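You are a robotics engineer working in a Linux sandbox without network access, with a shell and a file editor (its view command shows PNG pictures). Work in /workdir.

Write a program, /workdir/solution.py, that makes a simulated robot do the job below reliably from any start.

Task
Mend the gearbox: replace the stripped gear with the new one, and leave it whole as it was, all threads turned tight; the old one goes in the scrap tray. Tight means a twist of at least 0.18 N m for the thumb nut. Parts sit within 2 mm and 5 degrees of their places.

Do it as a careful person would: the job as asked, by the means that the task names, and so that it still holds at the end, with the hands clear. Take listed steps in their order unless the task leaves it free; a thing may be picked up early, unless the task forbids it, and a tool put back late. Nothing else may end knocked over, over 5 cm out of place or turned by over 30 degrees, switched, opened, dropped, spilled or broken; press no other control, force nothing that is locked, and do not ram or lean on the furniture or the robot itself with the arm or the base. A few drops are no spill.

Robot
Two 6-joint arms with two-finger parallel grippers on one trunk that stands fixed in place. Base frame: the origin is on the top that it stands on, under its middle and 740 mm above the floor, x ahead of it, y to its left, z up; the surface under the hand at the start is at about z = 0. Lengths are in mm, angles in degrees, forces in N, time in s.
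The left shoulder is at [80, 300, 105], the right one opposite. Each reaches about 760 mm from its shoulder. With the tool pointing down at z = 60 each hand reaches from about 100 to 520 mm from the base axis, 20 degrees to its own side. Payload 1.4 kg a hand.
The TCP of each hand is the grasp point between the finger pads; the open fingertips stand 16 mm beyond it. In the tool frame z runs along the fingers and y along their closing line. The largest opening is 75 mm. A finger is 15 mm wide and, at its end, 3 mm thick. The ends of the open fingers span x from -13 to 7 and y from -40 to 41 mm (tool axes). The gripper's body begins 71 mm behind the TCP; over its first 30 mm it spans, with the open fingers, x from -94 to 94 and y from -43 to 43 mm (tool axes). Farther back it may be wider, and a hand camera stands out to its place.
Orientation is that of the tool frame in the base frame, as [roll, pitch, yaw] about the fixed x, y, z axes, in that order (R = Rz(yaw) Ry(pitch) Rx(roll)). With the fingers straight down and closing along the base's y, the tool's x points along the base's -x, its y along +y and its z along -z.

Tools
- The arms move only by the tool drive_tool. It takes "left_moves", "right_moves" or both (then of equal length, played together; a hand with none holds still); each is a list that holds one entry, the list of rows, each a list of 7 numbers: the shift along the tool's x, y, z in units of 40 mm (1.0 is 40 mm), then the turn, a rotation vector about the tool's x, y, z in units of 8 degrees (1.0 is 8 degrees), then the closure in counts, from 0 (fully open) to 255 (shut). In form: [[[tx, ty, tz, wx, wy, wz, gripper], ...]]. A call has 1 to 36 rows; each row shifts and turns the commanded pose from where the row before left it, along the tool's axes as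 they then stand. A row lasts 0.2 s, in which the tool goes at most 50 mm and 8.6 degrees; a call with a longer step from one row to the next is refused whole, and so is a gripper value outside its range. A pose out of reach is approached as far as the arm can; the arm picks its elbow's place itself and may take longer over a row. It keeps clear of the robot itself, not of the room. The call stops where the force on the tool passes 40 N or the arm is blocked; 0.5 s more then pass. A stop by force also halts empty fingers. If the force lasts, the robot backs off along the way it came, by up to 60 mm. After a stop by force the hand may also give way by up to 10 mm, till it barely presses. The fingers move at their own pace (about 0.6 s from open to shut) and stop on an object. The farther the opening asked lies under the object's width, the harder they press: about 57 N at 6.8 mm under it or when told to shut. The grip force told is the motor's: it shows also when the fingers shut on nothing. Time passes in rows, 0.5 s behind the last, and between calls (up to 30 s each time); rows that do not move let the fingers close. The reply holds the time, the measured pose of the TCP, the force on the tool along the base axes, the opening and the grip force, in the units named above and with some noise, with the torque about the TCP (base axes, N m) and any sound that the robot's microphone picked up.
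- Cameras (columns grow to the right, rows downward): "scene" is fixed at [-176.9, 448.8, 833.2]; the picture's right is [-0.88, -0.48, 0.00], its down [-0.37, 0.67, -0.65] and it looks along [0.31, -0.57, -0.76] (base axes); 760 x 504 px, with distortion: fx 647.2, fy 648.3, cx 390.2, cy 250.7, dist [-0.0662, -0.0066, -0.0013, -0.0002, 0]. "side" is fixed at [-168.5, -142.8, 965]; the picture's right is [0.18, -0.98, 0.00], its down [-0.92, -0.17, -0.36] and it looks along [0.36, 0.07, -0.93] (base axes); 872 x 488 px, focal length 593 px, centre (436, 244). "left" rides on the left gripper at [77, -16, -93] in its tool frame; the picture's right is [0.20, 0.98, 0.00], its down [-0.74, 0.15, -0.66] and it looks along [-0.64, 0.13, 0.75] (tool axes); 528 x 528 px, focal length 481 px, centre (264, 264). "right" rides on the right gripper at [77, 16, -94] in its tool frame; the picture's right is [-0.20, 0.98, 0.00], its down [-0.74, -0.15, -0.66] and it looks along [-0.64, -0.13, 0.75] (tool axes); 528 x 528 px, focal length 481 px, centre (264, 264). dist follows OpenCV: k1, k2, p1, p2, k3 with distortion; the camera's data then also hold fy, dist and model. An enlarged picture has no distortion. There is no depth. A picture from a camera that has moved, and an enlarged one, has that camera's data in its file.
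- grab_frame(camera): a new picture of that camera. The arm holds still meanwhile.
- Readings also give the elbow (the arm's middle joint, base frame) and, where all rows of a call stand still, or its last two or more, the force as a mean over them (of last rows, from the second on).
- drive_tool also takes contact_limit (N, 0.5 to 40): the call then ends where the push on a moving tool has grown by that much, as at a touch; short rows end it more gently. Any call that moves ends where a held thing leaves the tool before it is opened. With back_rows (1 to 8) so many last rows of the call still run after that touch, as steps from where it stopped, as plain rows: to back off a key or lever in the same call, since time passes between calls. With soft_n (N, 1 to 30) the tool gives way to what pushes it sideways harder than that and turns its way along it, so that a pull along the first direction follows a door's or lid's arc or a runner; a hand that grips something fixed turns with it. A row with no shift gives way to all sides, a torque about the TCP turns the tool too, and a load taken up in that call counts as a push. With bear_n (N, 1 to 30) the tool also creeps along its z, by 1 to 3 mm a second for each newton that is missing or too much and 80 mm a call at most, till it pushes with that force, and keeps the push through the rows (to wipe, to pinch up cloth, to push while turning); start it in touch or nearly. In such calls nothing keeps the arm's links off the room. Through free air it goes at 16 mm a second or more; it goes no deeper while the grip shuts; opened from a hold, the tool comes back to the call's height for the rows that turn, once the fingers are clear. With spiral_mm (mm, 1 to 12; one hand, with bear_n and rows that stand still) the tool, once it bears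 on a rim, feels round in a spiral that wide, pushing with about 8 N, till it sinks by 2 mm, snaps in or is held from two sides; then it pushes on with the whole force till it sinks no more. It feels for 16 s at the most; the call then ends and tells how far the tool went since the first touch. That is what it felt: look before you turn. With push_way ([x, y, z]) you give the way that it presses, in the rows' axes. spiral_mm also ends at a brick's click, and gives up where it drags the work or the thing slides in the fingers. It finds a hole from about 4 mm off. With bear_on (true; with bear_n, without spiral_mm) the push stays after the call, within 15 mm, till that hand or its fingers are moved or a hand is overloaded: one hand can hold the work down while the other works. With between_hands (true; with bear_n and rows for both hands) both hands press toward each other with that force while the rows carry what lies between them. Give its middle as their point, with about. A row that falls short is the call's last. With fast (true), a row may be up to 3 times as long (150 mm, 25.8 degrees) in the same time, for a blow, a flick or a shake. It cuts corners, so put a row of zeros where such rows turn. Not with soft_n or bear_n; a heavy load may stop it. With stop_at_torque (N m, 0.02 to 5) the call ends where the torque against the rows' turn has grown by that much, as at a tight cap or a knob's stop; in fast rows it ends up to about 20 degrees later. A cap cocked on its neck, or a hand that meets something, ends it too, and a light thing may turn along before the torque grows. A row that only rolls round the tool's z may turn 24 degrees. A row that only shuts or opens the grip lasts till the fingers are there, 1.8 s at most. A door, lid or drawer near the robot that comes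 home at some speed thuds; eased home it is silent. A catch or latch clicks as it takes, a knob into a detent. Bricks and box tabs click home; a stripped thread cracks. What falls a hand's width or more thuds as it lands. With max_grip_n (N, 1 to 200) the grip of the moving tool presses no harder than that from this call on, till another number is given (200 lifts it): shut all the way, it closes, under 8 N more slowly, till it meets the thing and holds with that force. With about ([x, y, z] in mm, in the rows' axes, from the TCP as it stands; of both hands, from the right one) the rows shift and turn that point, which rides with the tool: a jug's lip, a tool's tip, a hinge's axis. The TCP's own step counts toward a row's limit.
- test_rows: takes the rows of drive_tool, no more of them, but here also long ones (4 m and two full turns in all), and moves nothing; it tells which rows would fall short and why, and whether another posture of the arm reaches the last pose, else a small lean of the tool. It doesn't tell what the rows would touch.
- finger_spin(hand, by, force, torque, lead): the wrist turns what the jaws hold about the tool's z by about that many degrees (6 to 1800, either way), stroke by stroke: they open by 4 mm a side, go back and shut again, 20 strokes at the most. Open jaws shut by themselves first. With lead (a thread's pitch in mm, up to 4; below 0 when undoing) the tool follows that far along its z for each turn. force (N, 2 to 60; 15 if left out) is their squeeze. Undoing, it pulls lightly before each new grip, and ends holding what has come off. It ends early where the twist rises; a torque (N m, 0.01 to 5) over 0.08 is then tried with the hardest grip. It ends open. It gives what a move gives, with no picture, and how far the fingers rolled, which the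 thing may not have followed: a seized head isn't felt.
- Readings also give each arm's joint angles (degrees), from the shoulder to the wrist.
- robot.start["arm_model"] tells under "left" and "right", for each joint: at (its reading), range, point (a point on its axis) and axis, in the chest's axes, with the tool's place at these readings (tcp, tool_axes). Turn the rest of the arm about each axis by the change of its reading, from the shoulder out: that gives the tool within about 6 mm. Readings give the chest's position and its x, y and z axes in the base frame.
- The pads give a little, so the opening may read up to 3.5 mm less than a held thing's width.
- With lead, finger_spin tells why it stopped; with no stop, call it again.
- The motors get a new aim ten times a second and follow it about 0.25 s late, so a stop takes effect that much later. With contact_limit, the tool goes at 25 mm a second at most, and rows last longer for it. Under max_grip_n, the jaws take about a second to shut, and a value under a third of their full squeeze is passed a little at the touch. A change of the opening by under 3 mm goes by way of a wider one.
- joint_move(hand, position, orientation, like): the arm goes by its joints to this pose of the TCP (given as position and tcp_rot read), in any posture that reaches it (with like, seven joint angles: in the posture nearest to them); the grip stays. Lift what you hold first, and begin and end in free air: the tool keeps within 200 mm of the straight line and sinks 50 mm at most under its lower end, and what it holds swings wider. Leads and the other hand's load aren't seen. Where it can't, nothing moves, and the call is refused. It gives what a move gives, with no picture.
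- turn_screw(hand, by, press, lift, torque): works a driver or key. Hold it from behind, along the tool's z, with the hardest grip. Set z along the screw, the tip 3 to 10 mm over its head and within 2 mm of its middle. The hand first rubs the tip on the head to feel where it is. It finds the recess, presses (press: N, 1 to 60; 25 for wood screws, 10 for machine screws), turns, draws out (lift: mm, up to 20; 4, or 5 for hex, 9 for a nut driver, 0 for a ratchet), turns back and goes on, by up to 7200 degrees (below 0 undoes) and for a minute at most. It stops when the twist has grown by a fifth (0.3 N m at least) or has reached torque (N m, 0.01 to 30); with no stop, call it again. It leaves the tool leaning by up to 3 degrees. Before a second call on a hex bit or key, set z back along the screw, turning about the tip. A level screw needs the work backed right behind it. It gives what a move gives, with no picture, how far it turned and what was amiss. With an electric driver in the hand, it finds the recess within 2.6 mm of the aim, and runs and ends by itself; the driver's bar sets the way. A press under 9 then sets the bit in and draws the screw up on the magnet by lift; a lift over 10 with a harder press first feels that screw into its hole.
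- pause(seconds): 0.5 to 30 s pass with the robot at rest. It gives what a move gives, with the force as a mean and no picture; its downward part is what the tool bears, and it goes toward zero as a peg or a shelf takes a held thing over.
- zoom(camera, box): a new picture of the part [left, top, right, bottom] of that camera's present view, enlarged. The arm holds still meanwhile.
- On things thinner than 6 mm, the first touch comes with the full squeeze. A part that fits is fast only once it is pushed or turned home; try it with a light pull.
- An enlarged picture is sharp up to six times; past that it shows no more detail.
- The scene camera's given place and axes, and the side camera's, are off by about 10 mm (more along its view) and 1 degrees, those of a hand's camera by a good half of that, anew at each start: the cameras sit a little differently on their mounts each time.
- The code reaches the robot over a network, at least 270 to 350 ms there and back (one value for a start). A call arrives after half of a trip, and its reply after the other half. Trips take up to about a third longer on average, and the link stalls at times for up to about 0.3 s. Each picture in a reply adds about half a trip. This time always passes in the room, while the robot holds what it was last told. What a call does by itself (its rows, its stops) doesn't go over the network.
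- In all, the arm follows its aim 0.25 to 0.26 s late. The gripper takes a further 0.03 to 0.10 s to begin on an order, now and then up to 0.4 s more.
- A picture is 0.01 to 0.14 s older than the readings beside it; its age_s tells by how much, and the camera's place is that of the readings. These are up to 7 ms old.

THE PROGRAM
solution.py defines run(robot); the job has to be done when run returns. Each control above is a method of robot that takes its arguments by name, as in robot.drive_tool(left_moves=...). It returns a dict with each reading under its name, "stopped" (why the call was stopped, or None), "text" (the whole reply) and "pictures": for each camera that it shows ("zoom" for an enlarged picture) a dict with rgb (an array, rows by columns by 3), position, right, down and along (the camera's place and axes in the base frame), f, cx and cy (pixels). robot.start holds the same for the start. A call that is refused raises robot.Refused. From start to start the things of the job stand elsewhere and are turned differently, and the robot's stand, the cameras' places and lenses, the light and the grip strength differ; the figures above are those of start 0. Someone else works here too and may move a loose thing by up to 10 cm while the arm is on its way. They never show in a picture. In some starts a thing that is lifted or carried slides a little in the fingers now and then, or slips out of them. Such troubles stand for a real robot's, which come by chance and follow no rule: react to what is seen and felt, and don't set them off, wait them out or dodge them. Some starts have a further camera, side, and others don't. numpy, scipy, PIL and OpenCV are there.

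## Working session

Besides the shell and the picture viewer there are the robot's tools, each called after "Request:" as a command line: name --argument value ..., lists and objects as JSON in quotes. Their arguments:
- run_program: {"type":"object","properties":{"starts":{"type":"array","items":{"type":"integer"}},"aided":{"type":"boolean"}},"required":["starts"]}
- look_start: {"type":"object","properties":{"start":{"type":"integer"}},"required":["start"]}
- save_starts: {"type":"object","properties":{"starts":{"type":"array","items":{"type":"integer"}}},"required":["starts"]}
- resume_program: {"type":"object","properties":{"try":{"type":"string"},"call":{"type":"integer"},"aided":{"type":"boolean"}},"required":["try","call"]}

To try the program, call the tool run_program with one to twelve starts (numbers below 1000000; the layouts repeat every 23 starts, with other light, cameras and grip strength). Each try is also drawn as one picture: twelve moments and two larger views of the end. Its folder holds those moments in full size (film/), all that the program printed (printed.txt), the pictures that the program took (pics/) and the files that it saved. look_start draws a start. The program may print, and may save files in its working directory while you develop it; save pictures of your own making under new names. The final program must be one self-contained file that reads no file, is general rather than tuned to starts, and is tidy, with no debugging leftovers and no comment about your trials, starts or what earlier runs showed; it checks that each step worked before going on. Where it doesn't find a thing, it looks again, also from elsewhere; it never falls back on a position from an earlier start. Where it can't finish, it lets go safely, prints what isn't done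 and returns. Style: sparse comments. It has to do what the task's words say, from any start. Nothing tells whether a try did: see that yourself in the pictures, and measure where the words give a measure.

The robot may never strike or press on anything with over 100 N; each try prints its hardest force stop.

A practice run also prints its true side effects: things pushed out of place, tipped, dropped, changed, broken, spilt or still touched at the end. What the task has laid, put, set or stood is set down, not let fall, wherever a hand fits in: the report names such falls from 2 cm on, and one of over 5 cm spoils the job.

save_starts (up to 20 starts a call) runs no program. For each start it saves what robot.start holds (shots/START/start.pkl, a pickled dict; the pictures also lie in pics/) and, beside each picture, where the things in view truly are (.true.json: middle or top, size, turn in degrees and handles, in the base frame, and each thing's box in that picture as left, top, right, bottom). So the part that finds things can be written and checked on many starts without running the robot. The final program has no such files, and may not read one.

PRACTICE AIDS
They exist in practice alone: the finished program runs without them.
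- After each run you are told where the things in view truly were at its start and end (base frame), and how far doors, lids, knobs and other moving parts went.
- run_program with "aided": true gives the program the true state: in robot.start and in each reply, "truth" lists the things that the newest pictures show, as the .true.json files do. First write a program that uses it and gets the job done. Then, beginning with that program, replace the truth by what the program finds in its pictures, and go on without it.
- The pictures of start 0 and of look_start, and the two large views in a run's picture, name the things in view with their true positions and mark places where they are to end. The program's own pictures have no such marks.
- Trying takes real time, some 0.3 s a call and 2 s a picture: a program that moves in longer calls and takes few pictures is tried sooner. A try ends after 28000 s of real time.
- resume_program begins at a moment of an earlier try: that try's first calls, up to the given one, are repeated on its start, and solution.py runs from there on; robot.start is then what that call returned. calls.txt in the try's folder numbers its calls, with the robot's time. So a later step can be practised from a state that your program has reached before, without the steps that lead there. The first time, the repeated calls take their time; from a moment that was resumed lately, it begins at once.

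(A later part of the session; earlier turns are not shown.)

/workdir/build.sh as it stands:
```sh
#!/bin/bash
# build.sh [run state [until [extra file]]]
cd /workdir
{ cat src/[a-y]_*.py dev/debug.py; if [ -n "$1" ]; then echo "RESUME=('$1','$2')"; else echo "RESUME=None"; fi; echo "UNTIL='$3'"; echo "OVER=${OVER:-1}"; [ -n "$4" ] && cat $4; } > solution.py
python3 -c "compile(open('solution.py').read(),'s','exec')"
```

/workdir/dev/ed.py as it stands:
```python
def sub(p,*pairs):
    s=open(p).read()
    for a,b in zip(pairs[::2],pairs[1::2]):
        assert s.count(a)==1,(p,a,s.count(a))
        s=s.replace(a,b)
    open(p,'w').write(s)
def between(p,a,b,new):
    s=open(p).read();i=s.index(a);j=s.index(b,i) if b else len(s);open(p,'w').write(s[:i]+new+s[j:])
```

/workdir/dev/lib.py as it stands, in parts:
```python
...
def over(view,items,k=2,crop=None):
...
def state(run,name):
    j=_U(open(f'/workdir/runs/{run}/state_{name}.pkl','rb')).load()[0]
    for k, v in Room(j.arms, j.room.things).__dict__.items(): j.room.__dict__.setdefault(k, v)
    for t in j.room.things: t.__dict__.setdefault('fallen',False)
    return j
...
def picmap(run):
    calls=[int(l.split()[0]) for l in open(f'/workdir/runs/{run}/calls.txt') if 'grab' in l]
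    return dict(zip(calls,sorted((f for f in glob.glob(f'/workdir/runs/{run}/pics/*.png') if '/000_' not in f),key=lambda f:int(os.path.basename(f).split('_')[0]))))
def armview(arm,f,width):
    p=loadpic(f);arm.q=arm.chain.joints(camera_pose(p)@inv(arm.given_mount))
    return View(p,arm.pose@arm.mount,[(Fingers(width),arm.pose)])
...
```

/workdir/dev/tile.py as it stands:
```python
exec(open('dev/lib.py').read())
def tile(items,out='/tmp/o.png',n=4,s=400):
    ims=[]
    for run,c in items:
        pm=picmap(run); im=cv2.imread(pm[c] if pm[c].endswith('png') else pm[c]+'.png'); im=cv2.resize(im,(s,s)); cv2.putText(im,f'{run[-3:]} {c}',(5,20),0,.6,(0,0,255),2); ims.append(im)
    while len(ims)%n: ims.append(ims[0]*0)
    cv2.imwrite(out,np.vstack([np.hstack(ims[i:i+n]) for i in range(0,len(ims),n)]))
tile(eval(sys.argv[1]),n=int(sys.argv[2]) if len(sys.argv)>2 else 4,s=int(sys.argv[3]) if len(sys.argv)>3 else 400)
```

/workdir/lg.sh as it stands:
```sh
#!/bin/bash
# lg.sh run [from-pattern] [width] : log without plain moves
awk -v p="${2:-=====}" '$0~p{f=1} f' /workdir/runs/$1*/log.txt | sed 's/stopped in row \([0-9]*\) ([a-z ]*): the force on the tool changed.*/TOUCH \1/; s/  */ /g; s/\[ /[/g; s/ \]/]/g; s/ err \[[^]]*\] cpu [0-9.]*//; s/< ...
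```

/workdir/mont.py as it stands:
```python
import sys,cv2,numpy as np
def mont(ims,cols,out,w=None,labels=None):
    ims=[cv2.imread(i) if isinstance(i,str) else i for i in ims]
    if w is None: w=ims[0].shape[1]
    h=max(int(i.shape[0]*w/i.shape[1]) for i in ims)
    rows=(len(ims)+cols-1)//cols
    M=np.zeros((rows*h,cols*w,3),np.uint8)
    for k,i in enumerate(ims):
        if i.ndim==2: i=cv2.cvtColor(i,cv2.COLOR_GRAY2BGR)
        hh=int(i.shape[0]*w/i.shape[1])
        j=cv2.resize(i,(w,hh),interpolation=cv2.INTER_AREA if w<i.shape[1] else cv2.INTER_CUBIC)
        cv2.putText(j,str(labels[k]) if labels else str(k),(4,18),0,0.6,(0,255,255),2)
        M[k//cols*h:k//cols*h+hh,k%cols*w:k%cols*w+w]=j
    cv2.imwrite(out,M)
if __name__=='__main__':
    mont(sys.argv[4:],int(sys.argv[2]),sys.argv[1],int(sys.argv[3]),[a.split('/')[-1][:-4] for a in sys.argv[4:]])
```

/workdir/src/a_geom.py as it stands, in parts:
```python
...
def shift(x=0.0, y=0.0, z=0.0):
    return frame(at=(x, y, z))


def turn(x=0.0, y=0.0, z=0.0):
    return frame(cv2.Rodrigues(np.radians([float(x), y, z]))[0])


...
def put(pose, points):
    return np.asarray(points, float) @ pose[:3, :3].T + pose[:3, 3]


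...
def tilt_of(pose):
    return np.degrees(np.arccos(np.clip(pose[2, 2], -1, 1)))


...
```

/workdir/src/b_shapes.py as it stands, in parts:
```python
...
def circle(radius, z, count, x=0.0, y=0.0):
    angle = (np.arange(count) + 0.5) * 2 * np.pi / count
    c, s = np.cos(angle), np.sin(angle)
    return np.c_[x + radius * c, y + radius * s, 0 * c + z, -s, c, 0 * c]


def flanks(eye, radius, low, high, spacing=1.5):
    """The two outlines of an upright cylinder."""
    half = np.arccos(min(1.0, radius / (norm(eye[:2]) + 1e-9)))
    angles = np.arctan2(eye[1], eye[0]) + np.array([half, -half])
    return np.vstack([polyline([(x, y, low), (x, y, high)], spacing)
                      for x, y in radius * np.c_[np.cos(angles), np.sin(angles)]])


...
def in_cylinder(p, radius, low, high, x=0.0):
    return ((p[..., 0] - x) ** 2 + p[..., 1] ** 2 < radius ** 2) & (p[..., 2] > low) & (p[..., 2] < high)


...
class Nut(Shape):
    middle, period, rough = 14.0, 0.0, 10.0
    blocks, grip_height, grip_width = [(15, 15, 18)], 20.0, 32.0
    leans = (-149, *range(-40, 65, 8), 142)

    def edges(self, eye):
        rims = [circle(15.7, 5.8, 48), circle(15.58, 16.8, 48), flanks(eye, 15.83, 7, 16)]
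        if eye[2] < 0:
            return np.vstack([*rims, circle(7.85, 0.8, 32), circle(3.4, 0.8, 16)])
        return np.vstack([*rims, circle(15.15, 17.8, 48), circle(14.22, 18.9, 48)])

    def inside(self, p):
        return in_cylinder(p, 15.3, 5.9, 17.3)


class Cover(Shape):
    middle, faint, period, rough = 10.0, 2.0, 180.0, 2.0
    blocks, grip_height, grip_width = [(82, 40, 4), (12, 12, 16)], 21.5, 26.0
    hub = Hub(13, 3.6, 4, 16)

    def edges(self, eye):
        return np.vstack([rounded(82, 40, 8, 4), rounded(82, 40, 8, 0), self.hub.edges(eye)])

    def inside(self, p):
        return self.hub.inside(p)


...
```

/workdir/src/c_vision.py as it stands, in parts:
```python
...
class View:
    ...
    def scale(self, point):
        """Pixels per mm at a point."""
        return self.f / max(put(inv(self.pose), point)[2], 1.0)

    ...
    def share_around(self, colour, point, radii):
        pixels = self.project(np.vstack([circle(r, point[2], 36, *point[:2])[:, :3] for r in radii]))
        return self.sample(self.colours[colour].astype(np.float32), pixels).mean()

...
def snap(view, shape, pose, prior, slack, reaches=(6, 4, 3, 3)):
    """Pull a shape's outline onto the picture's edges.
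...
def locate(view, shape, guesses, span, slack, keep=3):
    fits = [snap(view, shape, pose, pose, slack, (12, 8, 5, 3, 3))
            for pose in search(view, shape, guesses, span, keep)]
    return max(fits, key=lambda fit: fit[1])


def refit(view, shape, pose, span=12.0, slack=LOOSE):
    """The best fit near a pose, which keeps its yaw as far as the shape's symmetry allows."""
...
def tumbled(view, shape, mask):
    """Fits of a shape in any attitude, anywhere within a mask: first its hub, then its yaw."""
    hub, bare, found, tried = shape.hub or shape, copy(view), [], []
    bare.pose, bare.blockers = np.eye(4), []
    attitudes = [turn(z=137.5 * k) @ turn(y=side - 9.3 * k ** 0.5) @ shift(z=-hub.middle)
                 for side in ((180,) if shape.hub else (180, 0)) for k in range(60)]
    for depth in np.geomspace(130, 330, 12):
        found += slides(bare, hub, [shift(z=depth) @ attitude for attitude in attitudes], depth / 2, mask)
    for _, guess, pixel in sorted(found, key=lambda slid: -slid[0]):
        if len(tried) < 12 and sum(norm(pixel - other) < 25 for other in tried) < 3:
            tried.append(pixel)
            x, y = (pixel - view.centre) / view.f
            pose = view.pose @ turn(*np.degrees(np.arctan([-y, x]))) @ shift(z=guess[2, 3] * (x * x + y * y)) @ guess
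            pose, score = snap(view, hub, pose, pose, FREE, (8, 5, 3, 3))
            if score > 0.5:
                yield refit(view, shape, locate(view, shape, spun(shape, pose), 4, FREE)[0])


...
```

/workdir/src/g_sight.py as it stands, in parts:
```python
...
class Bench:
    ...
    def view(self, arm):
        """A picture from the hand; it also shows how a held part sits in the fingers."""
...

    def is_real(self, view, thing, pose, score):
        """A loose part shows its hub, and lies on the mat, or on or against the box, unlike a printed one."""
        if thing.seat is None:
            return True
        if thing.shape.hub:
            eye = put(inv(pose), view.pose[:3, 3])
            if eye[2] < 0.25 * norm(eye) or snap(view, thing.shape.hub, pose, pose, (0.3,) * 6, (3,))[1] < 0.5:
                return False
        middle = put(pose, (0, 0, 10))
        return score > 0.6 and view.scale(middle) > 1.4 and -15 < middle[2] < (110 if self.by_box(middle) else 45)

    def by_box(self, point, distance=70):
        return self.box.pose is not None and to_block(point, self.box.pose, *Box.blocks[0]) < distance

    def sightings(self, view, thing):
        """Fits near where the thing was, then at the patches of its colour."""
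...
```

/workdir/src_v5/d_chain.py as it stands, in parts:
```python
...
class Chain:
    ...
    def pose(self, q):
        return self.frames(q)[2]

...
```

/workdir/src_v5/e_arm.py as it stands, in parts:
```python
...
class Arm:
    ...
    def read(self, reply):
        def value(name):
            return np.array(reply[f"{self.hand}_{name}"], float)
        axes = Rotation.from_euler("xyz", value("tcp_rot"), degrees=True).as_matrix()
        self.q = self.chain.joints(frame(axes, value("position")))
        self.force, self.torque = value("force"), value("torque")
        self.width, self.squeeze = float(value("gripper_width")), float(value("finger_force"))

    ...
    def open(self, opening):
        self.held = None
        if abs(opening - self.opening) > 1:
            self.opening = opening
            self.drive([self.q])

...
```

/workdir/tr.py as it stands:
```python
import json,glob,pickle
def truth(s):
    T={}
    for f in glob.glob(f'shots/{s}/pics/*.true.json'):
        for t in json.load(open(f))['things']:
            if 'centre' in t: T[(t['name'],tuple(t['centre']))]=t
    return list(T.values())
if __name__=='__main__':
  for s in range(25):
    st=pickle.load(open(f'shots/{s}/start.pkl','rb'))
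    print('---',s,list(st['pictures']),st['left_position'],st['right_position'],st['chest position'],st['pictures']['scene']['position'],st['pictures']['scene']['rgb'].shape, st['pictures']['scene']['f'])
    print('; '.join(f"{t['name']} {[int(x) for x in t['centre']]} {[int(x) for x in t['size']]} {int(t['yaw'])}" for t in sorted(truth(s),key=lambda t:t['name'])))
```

```bash
cd /workdir && ls runs/033_start429/pics | head -5; head -3 runs/033_start429/calls.txt; python3 - <<'E'
exec(open('dev/lib.py').read())
pm=picmap('033_start429');print(list(pm.items())[:3],len(pm))
E
./lg.sh 033_start429 "^.(333|334) " 150 | grep -v "settle\|not there\|not real" | head -64 | grep "ranked\|look\|TROUBLE\|contact"; grep -n "40 N\|passed\|F \[ *-\?[1-9][0-9]\." runs/033_start429/log.txt | cut -c1-220 | head -5
```

```text
1006_right.json
1006_right.png
1010_right.json
1010_right.png
1018_left.json
1 2.5 s drive_tool
2 2.8 s grab_frame
3 6.0 s drive_tool
[(2, '/workdir/runs/033_start429/pics/328_left.png'), (4, '/workdir/runs/033_start429/pics/333_left.png'), (5, '/workdir/runs/033_start429/pics/338_left.png')] 233
[333 547] look l thumb nut [180.5 521.9 15.6 53.6 -20.2 -19.9 92.2] 0.67
[334 555] ranked l 0 [] cpu 0.0
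[334 555] TROUBLE OutOfReach the left hand finds no way there approach<go<pick_up<fetch<fit_nut<attempt
[334 555] TROUBLE OutOfReach no hand gets to the thumb nut fetch<fit_nut<attempt
[335 556] ranked l 488 [0.6 0.6 0.6 0.6] [-67. -17. 114. 73. 83. -21.] cpu 0.4
[339 559] look l thumb nut NOT SEEN 0.42
[341 559] ranked l 458 [0.6 0.6 0.6 0.6] [-60. -9. 109. 71. 88. 7.] cpu 0.4
[345 570] look l thumb nut NOT SEEN 0.47
[345 570] ranked l 489 [0.6 0.6 0.6 0.6] [-87. -17. 114. 73. 84. -20.] cpu 0.3
[349 578] look l thumb nut [178.7 523.3 15.7 53.9 -19.3 -19.9 91.7] 0.71
[350 586] ranked l 0 [] cpu 0.0
[350 586] TROUBLE OutOfReach the left hand finds no way there approach<go<pick_up<fetch<fit_nut<attempt
[350 586] TROUBLE OutOfReach no hand gets to the thumb nut fetch<fit_nut<attempt
[351 588] ranked l 484 [0.6 0.6 0.6 0.6] [-68. -17. 114. 73. 83. -21.] cpu 0.4
[355 590] look l thumb nut NOT SEEN 0.42
[357 590] ranked l 458 [0.6 0.6 0.6 0.6] [-60. -9. 109. 71. 88. 7.] cpu 0.4
[361 600] look l thumb nut NOT SEEN 0.47
[361 600] ranked l 489 [0.6 0.6 0.6 0.6] [-78. -17. 114. 73. 92. 29.] cpu 0.3
[365 610] look l thumb nut NOT SEEN 0.4
[365 610] ranked l 489 [0.6 0.6 0.6 0.7] [-45. -28. 121. 77. 87. 2.] cpu 0.3
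[369 621] look l thumb nut NOT SEEN 0.57
[369 621] ranked l 430 [0.9 0.9 0.9 0.9] [-78. -16. 123. 78. 88. 9.] cpu 0.3
[373 633] look l thumb nut NOT SEEN 0.54
[375 633] ranked l 382 [0.5 0.6 0.6 0.6] [-46. 6. 94. 70. 87. 1.] cpu 0.4
[379 644] look l thumb nut NOT SEEN 0.54
[379 644] ranked l 448 [0.6 0.6 0.6 0.6] [-31. -8. 108. 71. 86. -4.] cpu 0.3
[383 653] look l thumb nut NOT SEEN 0.54
[383 653] ranked l 481 [0.6 0.6 0.6 0.6] [-108. -16. 114. 72. 87. -1.] cpu 0.3
[387 663] look l thumb nut NOT SEEN 0.54
[387 663] ranked l 444 [0.9 1. 1. 1.] [-8. -40. 126. 84. 90. 18.] cpu 0.3
[391 674] look l thumb nut [392.6 244.2 25.1 -49.4 -0.9 -19.9 59.5] 0.61
[392 684] ranked l 102 [20.7 20.8 21.1 21.4] [10. 2. 112. 46. 93. 16.] cpu 0.2
575:[707 1455]    r travel<approach<go 15 p [ 430.1 -102.1  179.6] F [ 0.6 -0.5  0.4] Tz 0.03 w 52.1 0.0 stopped in row 15 (right hand): the force on the tool passed its limit at 40 N (the readings are from after the sto
576:[707 1455] TROUBLE Bumped the right arm was stopped: stopped in row 15 (right hand): the force on the tool passed its limit at 40 N (the readings are from after the stop); the commanded pose is now the measured one d
```

```bash
cd /workdir && cat > /tmp/e.py <<'E'
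exec(open('dev/ed.py').read())
between('dev/lib.py','def picmap','def armview','''def picmap(run):
    calls=[int(l.split()[0]) for l in open(f'/workdir/runs/{run}/calls.txt') if 'grab' in l]
    F=sorted((f for f in glob.glob(f'/workdir/runs/{run}/pics/*.png') if '/000_' not in f),key=lambda f:int(os.path.basename(f).split('_')[0]))
    return dict(zip(calls[-len(F):],F))
''')
E
python3 /tmp/e.py; python3 dev/tile.py "[('033_start429',c) for c in (294,301,310,315,321,333,349,391)]" 4 380
```

```text
(no output)
```

View /tmp/o.png

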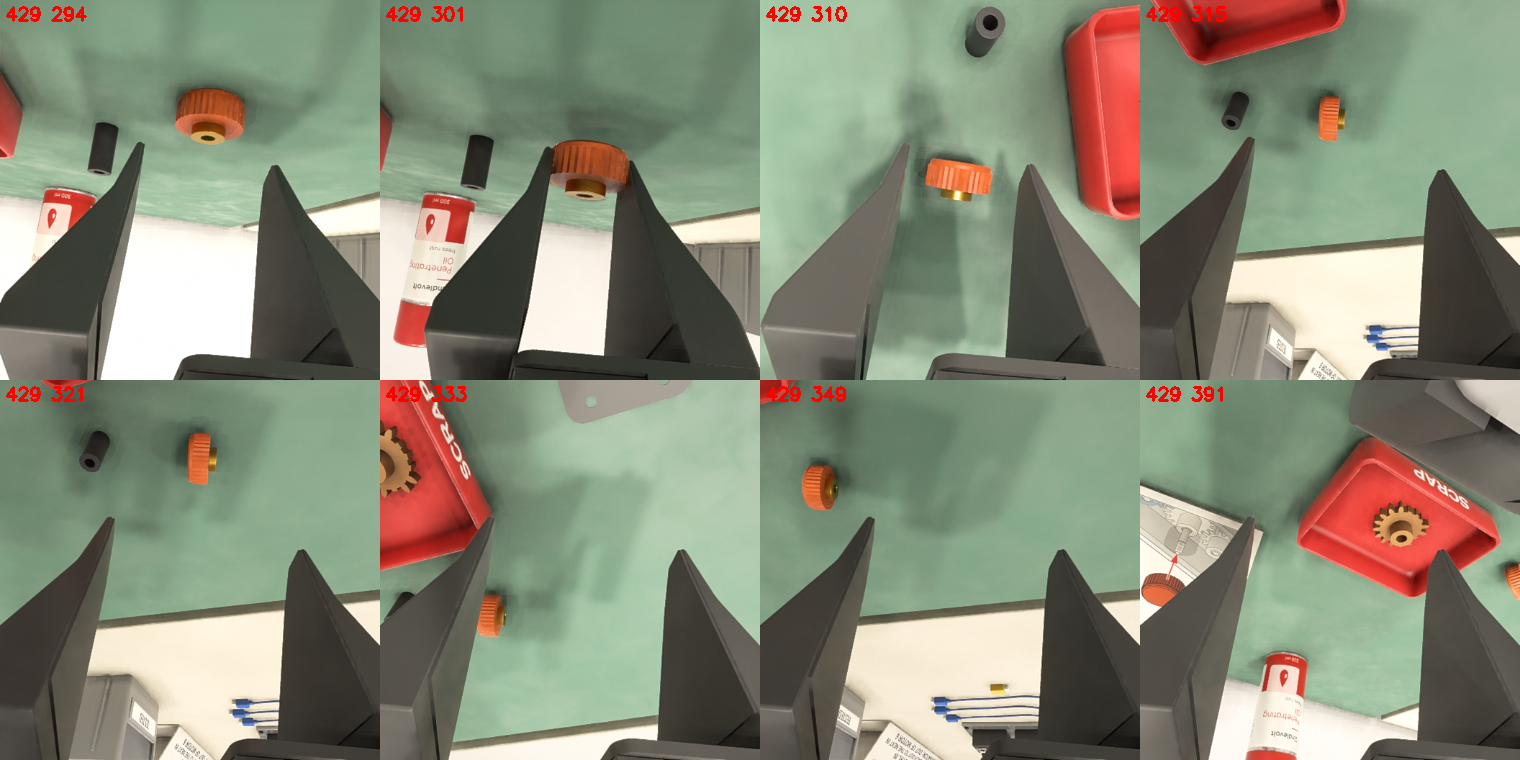

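```bash
cd /workdir && cat > /tmp/e.py <<'E'
exec(open('dev/ed.py').read())
between('src/b_shapes.py','    leans = (-149','class Cover','''    leans = (-149, *range(-104, 105, 8), 142)

    def edges(self, eye):
        band = [circle(15.7, 5.8, 48), circle(15.58, 16.8, 48), flanks(eye, 15.83, 7, 16)]
        if eye[2] > 0.4 * norm(eye):
            return np.vstack([*band, circle(15.15, 17.8, 48), circle(14.22, 18.9, 48)])
        return np.vstack([*band, circle(7.85, 0.5, 32), circle(3.4, 0.5, 16), flanks(eye, 7.85, 0.5, 5.5, 1)])

    def inside(self, p):
        return in_cylinder(p, 15.3, 5.9, 17.3) | in_cylinder(p, 7.6, 0.6, 6)


''')
sub('src/c_vision.py',
'''    attitudes = [turn(z=137.5 * k) @ turn(y=side - 9.3 * k ** 0.5) @ shift(z=-hub.middle)
                 for side in ((180,) if shape.hub else (180, 0)) for k in range(60)]
''','''    tilts = np.degrees(np.arccos(np.arange(-1, -0.3 if shape.hub else 1, 0.012)))
    attitudes = [turn(z=137.5 * k) @ turn(y=tilt) @ shift(z=-hub.middle) for k, tilt in enumerate(tilts)]
''')
between('src/g_sight.py','    def is_real','    def by_box','''    def is_real(self, view, thing, pose, score):
        """A loose part shows its hub and lies on the mat, the box or the tray, unlike a printed one."""
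        if thing.seat is None:
            return True
        hub, eye, middle = thing.shape.hub, put(inv(pose), view.pose[:3, 3]), put(pose, (0, 0, 10))
        if score < 0.6 or view.scale(middle) < 1.4:
            return False
        if hub and (eye[2] < 0.25 * norm(eye) or snap(view, hub, pose, pose, (0.3,) * 6, (3,))[1] < 0.5):
            return False
        if self.by_box(middle):
            return -15 < middle[2] < 110
        ground = sum(view.share_around(colour, middle * (1, 1, 0), (45, 60)) for colour in ("mat", "red"))
        return -15 < middle[2] < 45 and (tilt_of(pose) < 11 or ground > 0.35)

''')
E
python3 /tmp/e.py; (python3 dev/lost.py "[('033_start429','fit_nut','nut',400,520)]" > /tmp/b.txt; cp /tmp/o.png /tmp/o2.png) & python3 dev/lost.py "[('033_start429','fit_nut','nut',290,395)]"; wait; cat /tmp/b.txt
```

```text
 429 290 l [203. 548.   7.] tilt 176 0.85 0 s 
 429 294 l [204. 547.   8.] tilt 178 0.79 0 s 
 429 296 l [205. 547.   7.] tilt 178 0.77 0 s 
 429 301 l [193. 547.  27.] tilt 177 0.68 0 s 429 310 none; 
 429 315 l [194. 529.  10.] tilt 91 0.65 9 s 
 429 321 l [192. 528.   9.] tilt 92 0.64 9 s 429 325 none; 429 329 none; 
 429 333 l [191. 519.  14.] tilt 92 0.65 8 s 429 339 none; 
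 429 345 l [193. 530.   7.] tilt 92 0.65 9 s 429 349 none; 429 355 none; 
 429 361 l [194. 531.   3.] tilt 92 0.66 9 s 429 365 none; 429 369 none; 429 373 none; 429 379 none; 429 383 none; 429 387 none; 429 391 none; 429 400 none; 429 407 none; 429 411 none; 429 415 none; 429 419 none; 429 423 none; 429 427 none; 
 429 433 l [193. 528.  11.] tilt 91 0.63 9 s 429 437 none; 429 441 none; 429 445 none; 429 449 none; 429 455 none; 429 459 none; 429 463 none; 429 467 none; 429 471 none; 429 477 none; 429 481 none; 429 485 none; 429 489 none; 429 493 none; 429 499 none; 429 506 none; 429 514 none; 
```

```bash
cd /workdir && cat > /tmp/t3.py <<'E'
exec(open('dev/lib.py').read())
ims=[];V=[];P=[]
run='033_start429';j=state(run,'fit_nut');pm=picmap(run);t=j.nut
P0=shift(189,519,16)@turn(z=-20)@turn(y=90)@shift(z=-10)
for c,w in [(310,48),(315,75),(321,75),(345,75),(349,75),(339,75),(325,75),(329,75)]:
    v=armview(j.arms[0],pm[c],w)
    p,s=locate(v,t.shape,[P0],10,(1,9,9,9,1,1));q,s2=refit(v,t.shape,p)
    print(c,put(p,(0,0,10)),tilt_of(p),s,put(q,(0,0,10)),tilt_of(q),s2)
    ims.append(cv2.resize(over(v,[(t.shape,p)],k=4,crop=30),(350,350)))
cv2.imwrite('/tmp/o.png',np.vstack([np.hstack(ims[:4]),np.hstack(ims[4:])]))
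E
python3 /tmp/t3.py
```

```text
310 [193.73 518.32  16.13] 89.73611534886197 0.5206494315305199 [193.93 518.36  16.84] 89.30934633249755 0.5220290823190853
315 [192.75 524.84  15.15] 89.44113961770367 0.5333280269413783 [193.99 529.82   8.85] 91.20143716839954 0.6435450668199943
321 [191.95 524.37  15.72] 89.14327845029335 0.5468845964525098 [192.12 527.29  11.22] 91.93146354378543 0.6132614083540344
345 [192.47 524.1   15.74] 89.43460456750573 0.5340417238280006 [193.23 529.     7.71] 92.06659503472382 0.6352649465398794
349 [188.12 519.64  15.76] 90.96124696268777 0.699379743303567 [188.45 519.97  15.24] 91.47833208830468 0.7042666397720252
339 [190.98 522.84  16.18] 91.3430680653166 0.6104865788745065 [190.28 521.99  17.5 ] 92.00441371532051 0.6202647395346894
325 [194.98 527.12  15.24] 89.20030944915057 0.6175663072725889 [196.88 531.6   10.87] 89.55791150469221 0.6719351717374372
329 [188.62 521.62  15.36] 91.60494227311209 0.5673620922943989 [190.23 524.32  11.3 ] 92.24133249616857 0.6150524738530894
```

View /tmp/o.png

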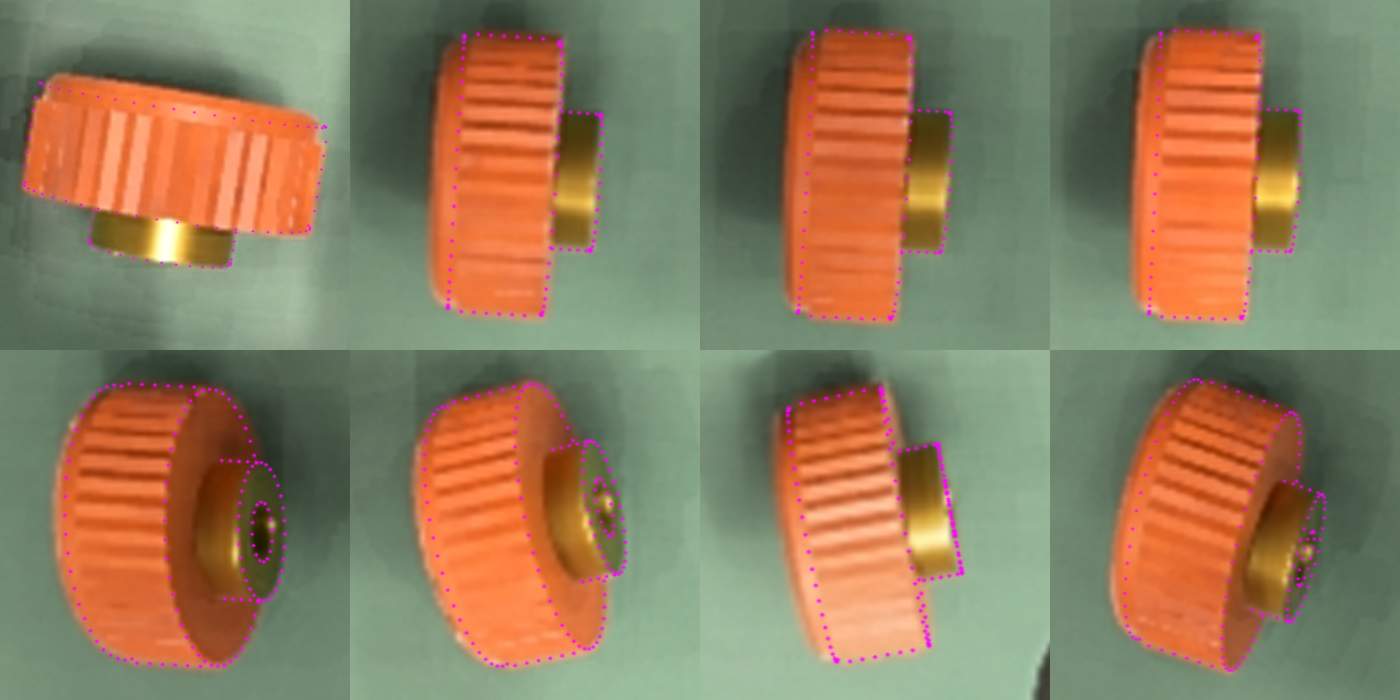

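```bash
cd /workdir && cat > /tmp/e.py <<'E'
exec(open('dev/ed.py').read())
between('src/b_shapes.py','        band = [circle(15.7','    def inside(self, p):\n        return in_cylinder(p, 15.3','''        band, facing = [circle(15.7, 5.8, 48), flanks(eye, 15.83, 7, 16)], eye[2] / norm(eye)
        crown = [circle(15.58, 16.8, 48), circle(15.15, 17.8, 48), circle(14.22, 18.9, 48)]
        if facing > 0.3:
            return np.vstack(band + crown)
        collar = [circle(7.85, 0.5, 32), circle(3.4, 0.5, 16), flanks(eye, 7.85, 0.5, 5.5, 1)]
        return np.vstack([*band, *collar, crown[np.searchsorted((-0.6, -0.35), facing)]])

''')
E
python3 /tmp/e.py; python3 /tmp/t3.py; (python3 dev/lost.py "[('033_start429','fit_nut','nut',345,395)]" > /tmp/b.txt) & python3 dev/lost.py "[('033_start429','fit_nut','nut',290,340)]"; wait; cat /tmp/b.txt; ./build.sh 032_start429 fit_nut
```

```text
310 [192.97 518.33  14.26] 91.37039591935206 0.7121963774606943 [192.84 518.18  12.91] 91.33710421933205 0.7459042779482769
315 [192.76 524.03  15.99] 88.62701100002718 0.7167225345867659 [192.84 524.21  15.74] 88.27824831068413 0.721569754235788
321 [191.87 524.47  15.65] 89.16847655044432 0.716467322563193 [192.05 524.95  14.86] 88.90913769015668 0.7281234330379602
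345 [192.48 523.97  15.91] 89.38039409646431 0.748826327685001 [192.5  524.    15.81] 89.26862179670792 0.7529547256580348
349 [188.75 520.32  14.7 ] 91.02313160141752 0.7608170296377758 [190.23 521.65  12.47] 91.90637186920134 0.7707344749345528
339 [191.15 523.14  15.74] 91.34622097982421 0.7155406072858785 [191.52 523.58  15.01] 91.85905339628995 0.721965915367404
325 [195.1  525.69  16.24] 88.58343542065494 0.676057356213834 [194.9  525.23  16.72] 87.66653061383072 0.6835223178382688
329 [188.84 522.04  14.79] 91.5839991361885 0.6917862598454059 [189.62 523.26  12.91] 92.17742905850315 0.7144309158989115

 429 290 l [203. 548.   7.] tilt 176 0.85 0 s 
 429 294 l [206. 547.   7.] tilt 178 0.83 0 s 
 429 296 l [207. 547.   7.] tilt 178 0.78 0 s 
 429 301 l [198. 547.  26.] tilt 177 0.78 9 s 
 429 310 l [193. 518.  13.] tilt 91 0.73 8 s 
 429 315 l [193. 524.  16.] tilt 88 0.73 8 s 
 429 321 l [192. 525.  15.] tilt 89 0.73 8 s 
 429 325 l [195. 525.  17.] tilt 88 0.69 10 s 429 329 none; 429 333 none; 429 339 none; 
 429 345 l [193. 524.  16.] tilt 89 0.75 8 s 429 349 none; 429 355 none; 
 429 361 l [192. 524.  15.] tilt 89 0.75 8 s 429 365 none; 
 429 369 l [195. 524.  17.] tilt 88 0.66 10 s 429 373 none; 429 379 none; 429 383 none; 429 387 none; 429 391 none; 
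```

Request:
resume_program --try "032_start429" --call 285

```text
start 429: the program ran to its end; ended at 748 s after 183 calls; force stops 0; side effects: none; picture: runs/034_start429/film.png
truly, at the start (base frame, mm): wrist gearbox middle [134.0, 120.0, 46.0], turned -9.0 degrees; steel pinion middle [99.0, 126.0, 56.0], turned 6.0 degrees; output gear middle [179.0, 113.0, 56.0], turned 0.0 degrees; new gear middle [155.0, -113.0, 10.0], turned -144.0 degrees; clear cover middle [134.0, 120.0, 76.0], turned -9.0 degrees; thumb nut middle [134.0, 120.0, 93.0], turned -9.0 degrees; stripped gear middle [134.0, 120.0, 56.0], turned -9.0 degrees; scrap tray top [210.0, 380.0, 4.0], turned -90.0 degrees; lid middle [525.0, 440.0, 153.0], turned -80.0 degrees; parts bin middle [525.0, -310.0, 63.0], turned -90.0 degrees; penetrating oil can middle [525.0, 440.0, 81.0], turned -80.0 degrees; spacer sleeve middle [260.0, 490.0, 15.0], turned -80.0 degrees; scrap tray middle [210.0, 380.0, 15.0], turned -90.0 degrees; leaflet middle [405.0, 98.0, 133.0], turned -84.0 degrees
truly, at the end (base frame, mm): wrist gearbox middle [134.0, 120.0, 46.0], turned -9.0 degrees; steel pinion middle [99.0, 126.0, 56.0], turned 6.0 degrees; output gear middle [179.0, 113.0, 56.0], turned 0.0 degrees; new gear middle [134.0, 120.0, 56.0], turned -99.0 degrees; clear cover middle [134.0, 120.0, 76.0], turned -9.0 degrees; thumb nut middle [134.0, 120.0, 93.0], turned -150.0 degrees; stripped gear middle [208.0, 385.0, 14.0], turned 131.0 degrees; scrap tray top [210.0, 380.0, 4.0], turned -90.0 degrees; scrap tray middle [210.0, 380.0, 15.0], turned -90.0 degrees; spacer sleeve middle [260.0, 490.0, 15.0], turned -80.0 degrees; lid middle [525.0, 440.0, 153.0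], turned -80.0 degrees; penetrating oil can middle [525.0, 440.0, 81.0], turned -80.0 degrees; parts bin middle [525.0, -310.0, 63.0], turned -90.0 degrees; knurled nut middle [245.0, -758.0, 7.0], turned -90.0 degrees; leaflet middle [405.0, 98.0, 133.0], turned -84.0 degrees; knurled nut middle [245.0, -814.0, 7.0], turned -90.0 degrees
```

```bash
cd /workdir && ./lg.sh 034_start429 "=====" 170 | grep -v "settle\|route\|ranked\|spots" | head -50; echo "LOST=('old',200,290)" > /tmp/x.py; ./build.sh 032_start463 scrap_old_gear fit_new_gear /tmp/x.py
```

```text
[285 0] ===== fit_nut call 285 real 1
[286 454] l open<pick_up<fetch<fit_nut 1 p [125.9 125. 117.6] F [0.8 -0.7 -0.1] Tz -0.02 w 52.0 0.1
[289 464] l travel<approach<go 31 p [197.9 555.8 57.8] F [0.8 -0.3 0.1] Tz 0.0 w 52.0 0.0
[290 464] look l thumb nut [203.4 547.9 16.8 -3.1 2.5 144.3 176.] 0.84
[290 464] TROUBLE Moved the thumb nut was not where it had been pick_up<fetch<fit_nut<attempt
[293 470] l travel<approach<go 18 p [180.4 540.8 54.8] F [-0.5 -0.1 1.4] Tz 0.03 w 52.0 0.1
[294 470] look l thumb nut [205.5 547.5 17. -1.9 1.4 149.5 177.6] 0.83
[296 472] look l thumb nut [207.7 547. 16.7 -2. 1.4 149.8 177.5] 0.8
[298 477] l shut<pick_up<fetch<fit_nut 2 p [201.3 542.4 21.5] F [-0.4 -0.8 1.2] Tz 0.02 w 30.1 56.6
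[299 478] l pick_up<fetch<fit_nut 2 p [191.7 542.6 41.1] F [-0.2 -0.3 -1.8] Tz -0.03 w 30.1 56.9
[300 478] grip thumb nut [6.5 0.7 -4.4 -35.9 0. -140. 141.2]
[303 485] l travel<approach<go 21 p [192.9 527.1 73.9] F [0.3 -0.2 0.5] Tz -0.02 w 30.1 56.5
[304 486] l set_down<lay_aside<fetch 2 p [191.8 527.4 54.2] F [0.7 0. 0.9] Tz 0.08 w 30.1 56.8
[305 489] l feel<set_down<lay_aside 12 contact_limit=4.0 p [191.4 527.2 27.4] F [0. -0.3 -0.5] Tz -0.01 w 30.1 56.7 TOUCH 11
[306 490] l open<set_down<lay_aside<fetch 1 p [192.1 527.2 27.2] F [-0.1 1.6 -0.4] Tz -0.01 w 48.3 0.0
[307 492] l rise<set_down<lay_aside 3 p [191.5 527.3 61.9] F [0. -0.2 -0.2] Tz -0.03 w 48.3 0.1
[308 492] look l thumb nut [185.2 524.6 12.9 54.2 -18.4 21.1 91.2] 0.78
[309 494] l open<pick_up<fetch<fit_nut 1 p [191. 527.9 62.2] F [0. -0.5 -0.6] Tz 0.03 w 52.1 0.1
[312 498] l travel<approach<go 7 p [201.2 522.5 61.9] F [0.7 1.3 0.5] Tz -0.03 w 52.1 0.1
[313 498] look l thumb nut [183. 529.2 15.4 54.2 -18.6 21. 92.] 0.81
[316 501] look l thumb nut [183.2 529. 15.5 54.1 -18.6 20.9 92.2] 0.8
[319 506] l shut<pick_up<fetch<fit_nut 2 p [198.1 526.8 26.5] F [-0.2 -0.5 0.5] Tz -0.03 w 30.2 57.1
[320 507] l pick_up<fetch<fit_nut 2 p [198.8 527.5 47.5] F [-0.2 -0.1 -0.2] Tz -0.01 w 30.2 57.1
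[321 507] grip thumb nut [12.9 0.1 -11.4 -56.5 1.1 -140.7 80.6]
[324 511] l travel<approach<go 7 p [181.9 524.6 80.4] F [0.7 0.3 0.7] Tz 0.04 w 30.2 57.1
[325 512] l set_down<lay_aside<fetch 2 p [182.8 526.1 59.9] F [-0.3 -1. -0.4] Tz 0.0 w 30.2 57.0
[326 516] l feel<set_down<lay_aside 12 contact_limit=4.0 p [183.5 526.4 26.6] F [0.4 0.3 0.2] Tz -0.03 w 30.2 57.2 TOUCH 12
[327 517] l open<set_down<lay_aside<fetch 1 p [183.5 526.5 26.6] F [0.2 -0.1 0.3] Tz 0.0 w 48.1 0.1
[328 518] l rise<set_down<lay_aside 3 p [184.2 525.7 60.4] F [0.1 0.3 -0.5] Tz 0.01 w 48.1 0.1
[329 518] look l thumb nut [182.6 523.4 -4. 0.8 -0.9 19.8] 0.76
[330 522] l open<pick_up<fetch<fit_nut 1 p [184.3 525.9 60.8] F [0.1 -0.2 -0.4] Tz -0.02 w 52.1 0.0
[333 526] l travel<approach<go 9 p [183.7 532.4 56.2] F [-0.8 0.1 0.7] Tz 0.02 w 52.1 0.1
[334 526] look l thumb nut [181.7 526.5 -0.8 1.1 -1.1 19.8] 0.77
[336 528] look l thumb nut [182.2 526.3 -1.5 1.1 -1.3 19.7] 0.77
[339 533] l shut<pick_up<fetch<fit_nut 2 p [186. 528.3 22.] F [0. -0.1 -0.2] Tz -0.02 w 30.5 57.8
[340 534] l pick_up<fetch<fit_nut 2 p [186.3 531.9 43.6] F [0.6 -0.4 -1.] Tz -0.01 w 30.5 57.5
[341 534] grip thumb nut [-0.1 0.2 -19.9 -1.6 0.6 -90.1]
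[344 544] l travel<approach<go 26 p [125.3 120.9 129.4] F [-0.5 1.6 -1.] Tz 0.0 w 30.5 57.3
[345 544] grip thumb nut [-0.4 0.1 -19.6 -1.3 0.7 -90.1]
[345 544] look l gearbox [134.2 124.3 -0.2 0. 0. -11.] 0.87 sits [-3.1 -1.4 107.9 0.4 0.3 -158.7]
[348 549] grip thumb nut [-0.7 0. -19.1 -1.3 0.6 -90.1]
[348 549] look l gearbox [133.9 124.7 -0.5 -0.1 0.2 -10.9] 0.87 sits [0.3 -0.1 96. 0.1 -0.1 -83.8]
[349 552] l feel<start_nut<fit_nut 8 contact_limit=3.0 p [133.4 118.9 111.8] F [-0.9 -2. 0.] Tz -0.06 w 30.5 56.7 TOUCH 6
[350 556] l turn_nut<start_nut<fit_nut<attempt 15 fast=False bear_n=3 p [127.3 122.5 110.4] F [4.3 0.6 3.1] Tz 0.04 w 30.5 57.5
[351 557] l feel<comes_off<start_nut 6 contact_limit=5.0 p [127.1 122.3 110.6] F [4. -2.1 1.8] Tz -0.01 w 30.5 57.0 TOUCH 4
[352 558] l feel<comes_off<start_nut 6 contact_limit=7.0 p [127.2 122.4 110.7] F [1.2 -0.9 1.] Tz -0.03 w 30.5 56.5 TOUCH 3
[353 560] l open<start_nut<fit_nut<attempt 1 p [126.9 122.7 110.7] F [0.6 -1.7 -0.3] Tz -0.01 w 47.5 0.1
[354 561] l rise<start_nut<fit_nut 2 p [126.2 124. 131.2] F [0.2 -0.3 0.] Tz 0.01 w 47.5 0.1
[357 564] l travel<approach<go 4 p [128.5 123.1 127.2] F [-0.4 -0.1 0.9] Tz 0.03 w 47.5 0.1
[358 564] look l gearbox [134. 124. -0.3 -0. 0.2 -10.7] 0.86
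```

Request:
resume_program --try "032_start463" --call 222

```text
start 463: the program ran to its end; ended at 429 s after 54 calls; force stops 0; side effects: none; picture: runs/035_start463/film.png
truly, at the start (base frame, mm): wrist gearbox middle [157.0, 97.0, 46.0], turned -60.0 degrees; steel pinion middle [139.0, 128.0, 56.0], turned -45.0 degrees; output gear middle [180.0, 58.0, 56.0], turned -51.0 degrees; new gear middle [82.0, -162.0, 10.0], turned 87.0 degrees; clear cover middle [157.0, 97.0, 76.0], turned -60.0 degrees; thumb nut middle [157.0, 97.0, 93.0], turned -60.0 degrees; stripped gear middle [157.0, 97.0, 56.0], turned -60.0 degrees; scrap tray top [210.0, 380.0, 4.0], turned -90.0 degrees; parts bin middle [525.0, -310.0, 63.0], turned -90.0 degrees; scrap tray middle [210.0, 380.0, 15.0], turned -90.0 degrees; spacer sleeve middle [260.0, 490.0, 15.0], turned -80.0 degrees; lid middle [525.0, 440.0, 153.0], turned -80.0 degrees; penetrating oil can middle [525.0, 440.0, 81.0], turned -80.0 degrees; leaflet middle [414.0, 38.0, 133.0], turned -89.0 degrees
truly, at the end (base frame, mm): wrist gearbox middle [156.0, 96.0, 46.0], turned -59.0 degrees; steel pinion middle [137.0, 126.0, 56.0], turned -44.0 degrees; output gear middle [180.0, 57.0, 56.0], turned -50.0 degrees; new gear middle [82.0, -162.0, 10.0], turned 87.0 degrees; clear cover middle [97.0, 502.0, 8.0], turned -156.0 degrees; thumb nut middle [-5.0, -86.0, 9.0], turned 9.0 degrees; stripped gear middle [208.0, 380.0, 14.0], turned 104.0 degrees; scrap tray top [210.0, 380.0, 4.0], turned -90.0 degrees; scrap tray middle [210.0, 380.0, 15.0], turned -90.0 degrees; spacer sleeve middle [260.0, 490.0, 15.0], turned -80.0 degrees; penetrating oil can middle [525.0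, 440.0, 81.0], turned -80.0 degrees; lid middle [525.0, 440.0, 153.0], turned -80.0 degrees; parts bin middle [525.0, -310.0, 63.0], turned -90.0 degrees; knurled nut middle [245.0, -758.0, 7.0], turned -90.0 degrees; leaflet middle [414.0, 38.0, 133.0], turned -89.0 degrees; knurled nut middle [245.0, -814.0, 7.0], turned -90.0 degrees
```

```bash
cd /workdir && ./lg.sh 035_start463 "=====" 170 | grep -v "settle\|route\|spots\|not there" | head -60; echo "LOST=('new',160,140)" > /tmp/x.py; ./build.sh 032_start471 fit_new_gear fit_cover /tmp/x.py
```

```text
[197 366] ===== scrap_old_gear call 197 real 308
[198 367] l open<gaze<find<trace 1 p [237.9 320.9 87.2] F [-0.7 -0.6 0.] Tz -0.01 w 75.1 0.0
[198 367] ranked l 475 [1.1 1.3 1.3 1.3] [24. -31. 124. 83. 98. 88.] cpu 0.4
[201 371] l travel<approach<go 8 p [185. 221. 136.5] F [-0.2 -0.2 -0.4] Tz -0.01 w 75.1 0.2
[202 371] look l stripped gear [203. 315.6 20. 0.8 -54.5 -10.4 72.] 0.67
[204 371] hints scrap tray [201. 374.] [201. 373.] [203. 370.] [211. 370.] [200. 350.]
[204 371] ranked l 479 [0.8 0.8 0.8 0.8] [-39. -22. 117. 84. 83. 85.] cpu 0.4
[207 380] l travel<approach<go 8 p [235.8 356.8 155.] F [-0.4 -0.9 -0.6] Tz -0.01 w 75.1 0.0
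[208 380] look l scrap tray [202.4 383.6 0. 0. 0. 90.8] 0.99
[209 382] l open<pick_up<fetch<put_in_tray 1 p [236.4 356.9 155.1] F [-0.4 0.2 -0.4] Tz 0.0 w 38.0 0.0
[209 382] ranked l 18 [4.7 5.7 6.1 7.] [14. -25. 135. 75. 110. 110.] cpu 0.1
[212 385] l travel<approach<go 6 p [211.4 281.1 70.9] F [0.5 0.4 0.8] Tz -0.03 w 38.0 0.0
[213 385] look l stripped gear [200.7 316.9 20.3 0.8 -54.3 -11.3 71.5] 0.73
[216 388] look l stripped gear [200.2 316.1 20.8 0.5 -54.3 -11.8 71.4] 0.69
[219 392] l shut<pick_up<fetch<put_in_tray 2 p [207.2 290.2 36.2] F [-0.2 0.3 -0.1] Tz 0.01 w 17.0 34.6
[220 393] l pick_up<fetch<put_in_tray 2 p [208. 286.4 59.1] F [-0.2 0.7 -1.4] Tz 0.0 w 17.0 34.6
[221 393] grip stripped gear [14.8 -0.1 -23.4 -41.9 0.8 -99.8 47.]
[221 393] ranked l 41 [3. 3.8 4. 4.2] [-35. 25. 98. 80. 64. 43.] cpu 0.1
[224 397] l travel<approach<go 9 p [329.6 369.8 78.2] F [-1.2 -1.5 0.1] Tz 0.03 w 17.0 34.3
[225 398] l set_down<lay_aside<fetch 2 p [326.8 367. 62.] F [-0.1 -0.5 0.3] Tz -0.01 w 17.0 34.2
[226 401] l feel<set_down<lay_aside 13 contact_limit=4.0 p [328.4 366.5 31.1] F [-0.9 0. -1.2] Tz 0.01 w 17.0 34.0 TOUCH 12
[227 403] l open<set_down<lay_aside<fetch 1 p [328.8 366.8 31.2] F [-0.1 0.8 -0.6] Tz -0.03 w 33.9 0.0
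[228 404] l rise<set_down<lay_aside 3 p [328.5 365.6 66.5] F [-0.3 -0.6 -0.2] Tz 0.01 w 33.9 0.1
[229 404] look l stripped gear [317.7 354.1 -3.7 1.1 -0.7 -19.5] 0.8
[230 406] l open<pick_up<fetch<put_in_tray 1 p [328.6 365.8 66.6] F [0.5 0.4 -1.1] Tz 0.03 w 37.7 0.0
[230 406] ranked l 458 [0.1 0.1 0.2 0.2] [-20. 8. 110. 59. 88. 35.] cpu 0.6
[233 410] l travel<approach<go 7 p [333. 363. 59.3] F [0.1 -0.5 1.] Tz -0.02 w 37.7 0.2
[234 410] look l stripped gear [320.4 357.3 -4. 0.7 -0.6 -19.3] 0.8
[236 411] look l stripped gear [320.3 357. -3.7 0.6 -0.5 -19.3] 0.76
[239 416] l shut<pick_up<fetch<put_in_tray 2 p [329.4 360.1 25.3] F [-0.1 0. 5.5] Tz 0.01 w 16.6 33.0
[240 417] l pick_up<fetch<put_in_tray 2 p [331.2 364.3 45.6] F [0.8 0. -0.8] Tz 0.02 w 16.6 33.7
[241 417] grip stripped gear [0.4 0.2 -26.3 0.1 -0. -71.6]
[241 417] ranked l 39 [0.1 0.1 0.1 0.1] [-39. -15. 128. 64. 88. 28.] cpu 0.1
[244 420] l travel<approach<go 6 p [211.4 386.2 76.5] F [0.4 0.8 0.1] Tz 0.04 w 16.6 33.6
[245 420] grip stripped gear [0.6 0.2 -26.5 0.1 0.1 -71.7]
[245 420] look l scrap tray [202. 384.4 0. 0. 0. 89.2] 0.99
[246 422] l set_down<put_in_tray<scrap_old_gear 2 p [212.4 387.4 57.2] F [-0.5 -0.3 0.5] Tz -0.05 w 16.6 33.6
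[247 426] l feel<set_down<put_in_tray 12 contact_limit=4.0 p [213. 386.9 30.2] F [0.9 0.5 0.5] Tz 0.0 w 16.6 33.5 TOUCH 12
[248 427] l open<set_down<put_in_tray<scrap_old_gear 1 p [213.5 386.8 30.3] F [0.3 0.1 1.1] Tz 0.01 w 34.5 0.1
[249 428] l rise<set_down<put_in_tray 3 p [212.7 386.3 63.1] F [0.5 0.4 -0.9] Tz -0.02 w 34.3 0.1
[250 428] look l stripped gear [200.2 385.1 2.9 0.8 -0.4 -9.2] 0.77
[250 428] ===== fit_new_gear call 250 real 378
```

Request:
resume_program --try "032_start471" --call 211

```text
start 471: the program ran to its end; ended at 365 s after 35 calls; force stops 0; side effects: none; picture: runs/036_start471/film.png
truly, at the start (base frame, mm): wrist gearbox middle [153.0, 149.0, 46.0], turned -108.0 degrees; steel pinion middle [164.0, 183.0, 56.0], turned -93.0 degrees; output gear middle [139.0, 106.0, 56.0], turned -99.0 degrees; new gear middle [107.0, -70.0, 10.0], turned -10.0 degrees; clear cover middle [153.0, 149.0, 76.0], turned -108.0 degrees; thumb nut middle [153.0, 149.0, 93.0], turned -108.0 degrees; stripped gear middle [153.0, 149.0, 56.0], turned -108.0 degrees; scrap tray top [210.0, 380.0, 4.0], turned -90.0 degrees; parts bin middle [525.0, -310.0, 63.0], turned -90.0 degrees; scrap tray middle [210.0, 380.0, 15.0], turned -90.0 degrees; spacer sleeve middle [260.0, 490.0, 15.0], turned -80.0 degrees; lid middle [525.0, 440.0, 153.0], turned -80.0 degrees; leaflet middle [455.0, 81.0, 133.0], turned -98.0 degrees; penetrating oil can middle [525.0, 440.0, 81.0], turned -80.0 degrees
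truly, at the end (base frame, mm): wrist gearbox middle [153.0, 149.0, 46.0], turned -108.0 degrees; steel pinion middle [164.0, 183.0, 56.0], turned -93.0 degrees; output gear middle [139.0, 106.0, 56.0], turned -99.0 degrees; new gear middle [154.0, 149.0, 56.0], turned 117.0 degrees; clear cover middle [367.0, 520.0, 8.0], turned -60.0 degrees; thumb nut middle [191.0, 0.0, 9.0], turned -133.0 degrees; stripped gear middle [211.0, 383.0, 14.0], turned -94.0 degrees; scrap tray top [210.0, 380.0, 4.0], turned -90.0 degrees; scrap tray middle [210.0, 380.0, 15.0], turned -90.0 degrees; leaflet middle [455.0, 81.0, 133.0], turned -98.0 degrees; parts bin middle [525.0, -310.0, 63.0], turned -90.0 degrees; spacer sleeve middle [260.0, 490.0, 15.0], turned -80.0 degrees; knurled nut middle [245.0, -758.0, 7.0], turned -90.0 degrees; parts bin middle [525.0, -690.0, 63.0], turned -87.0 degrees
```

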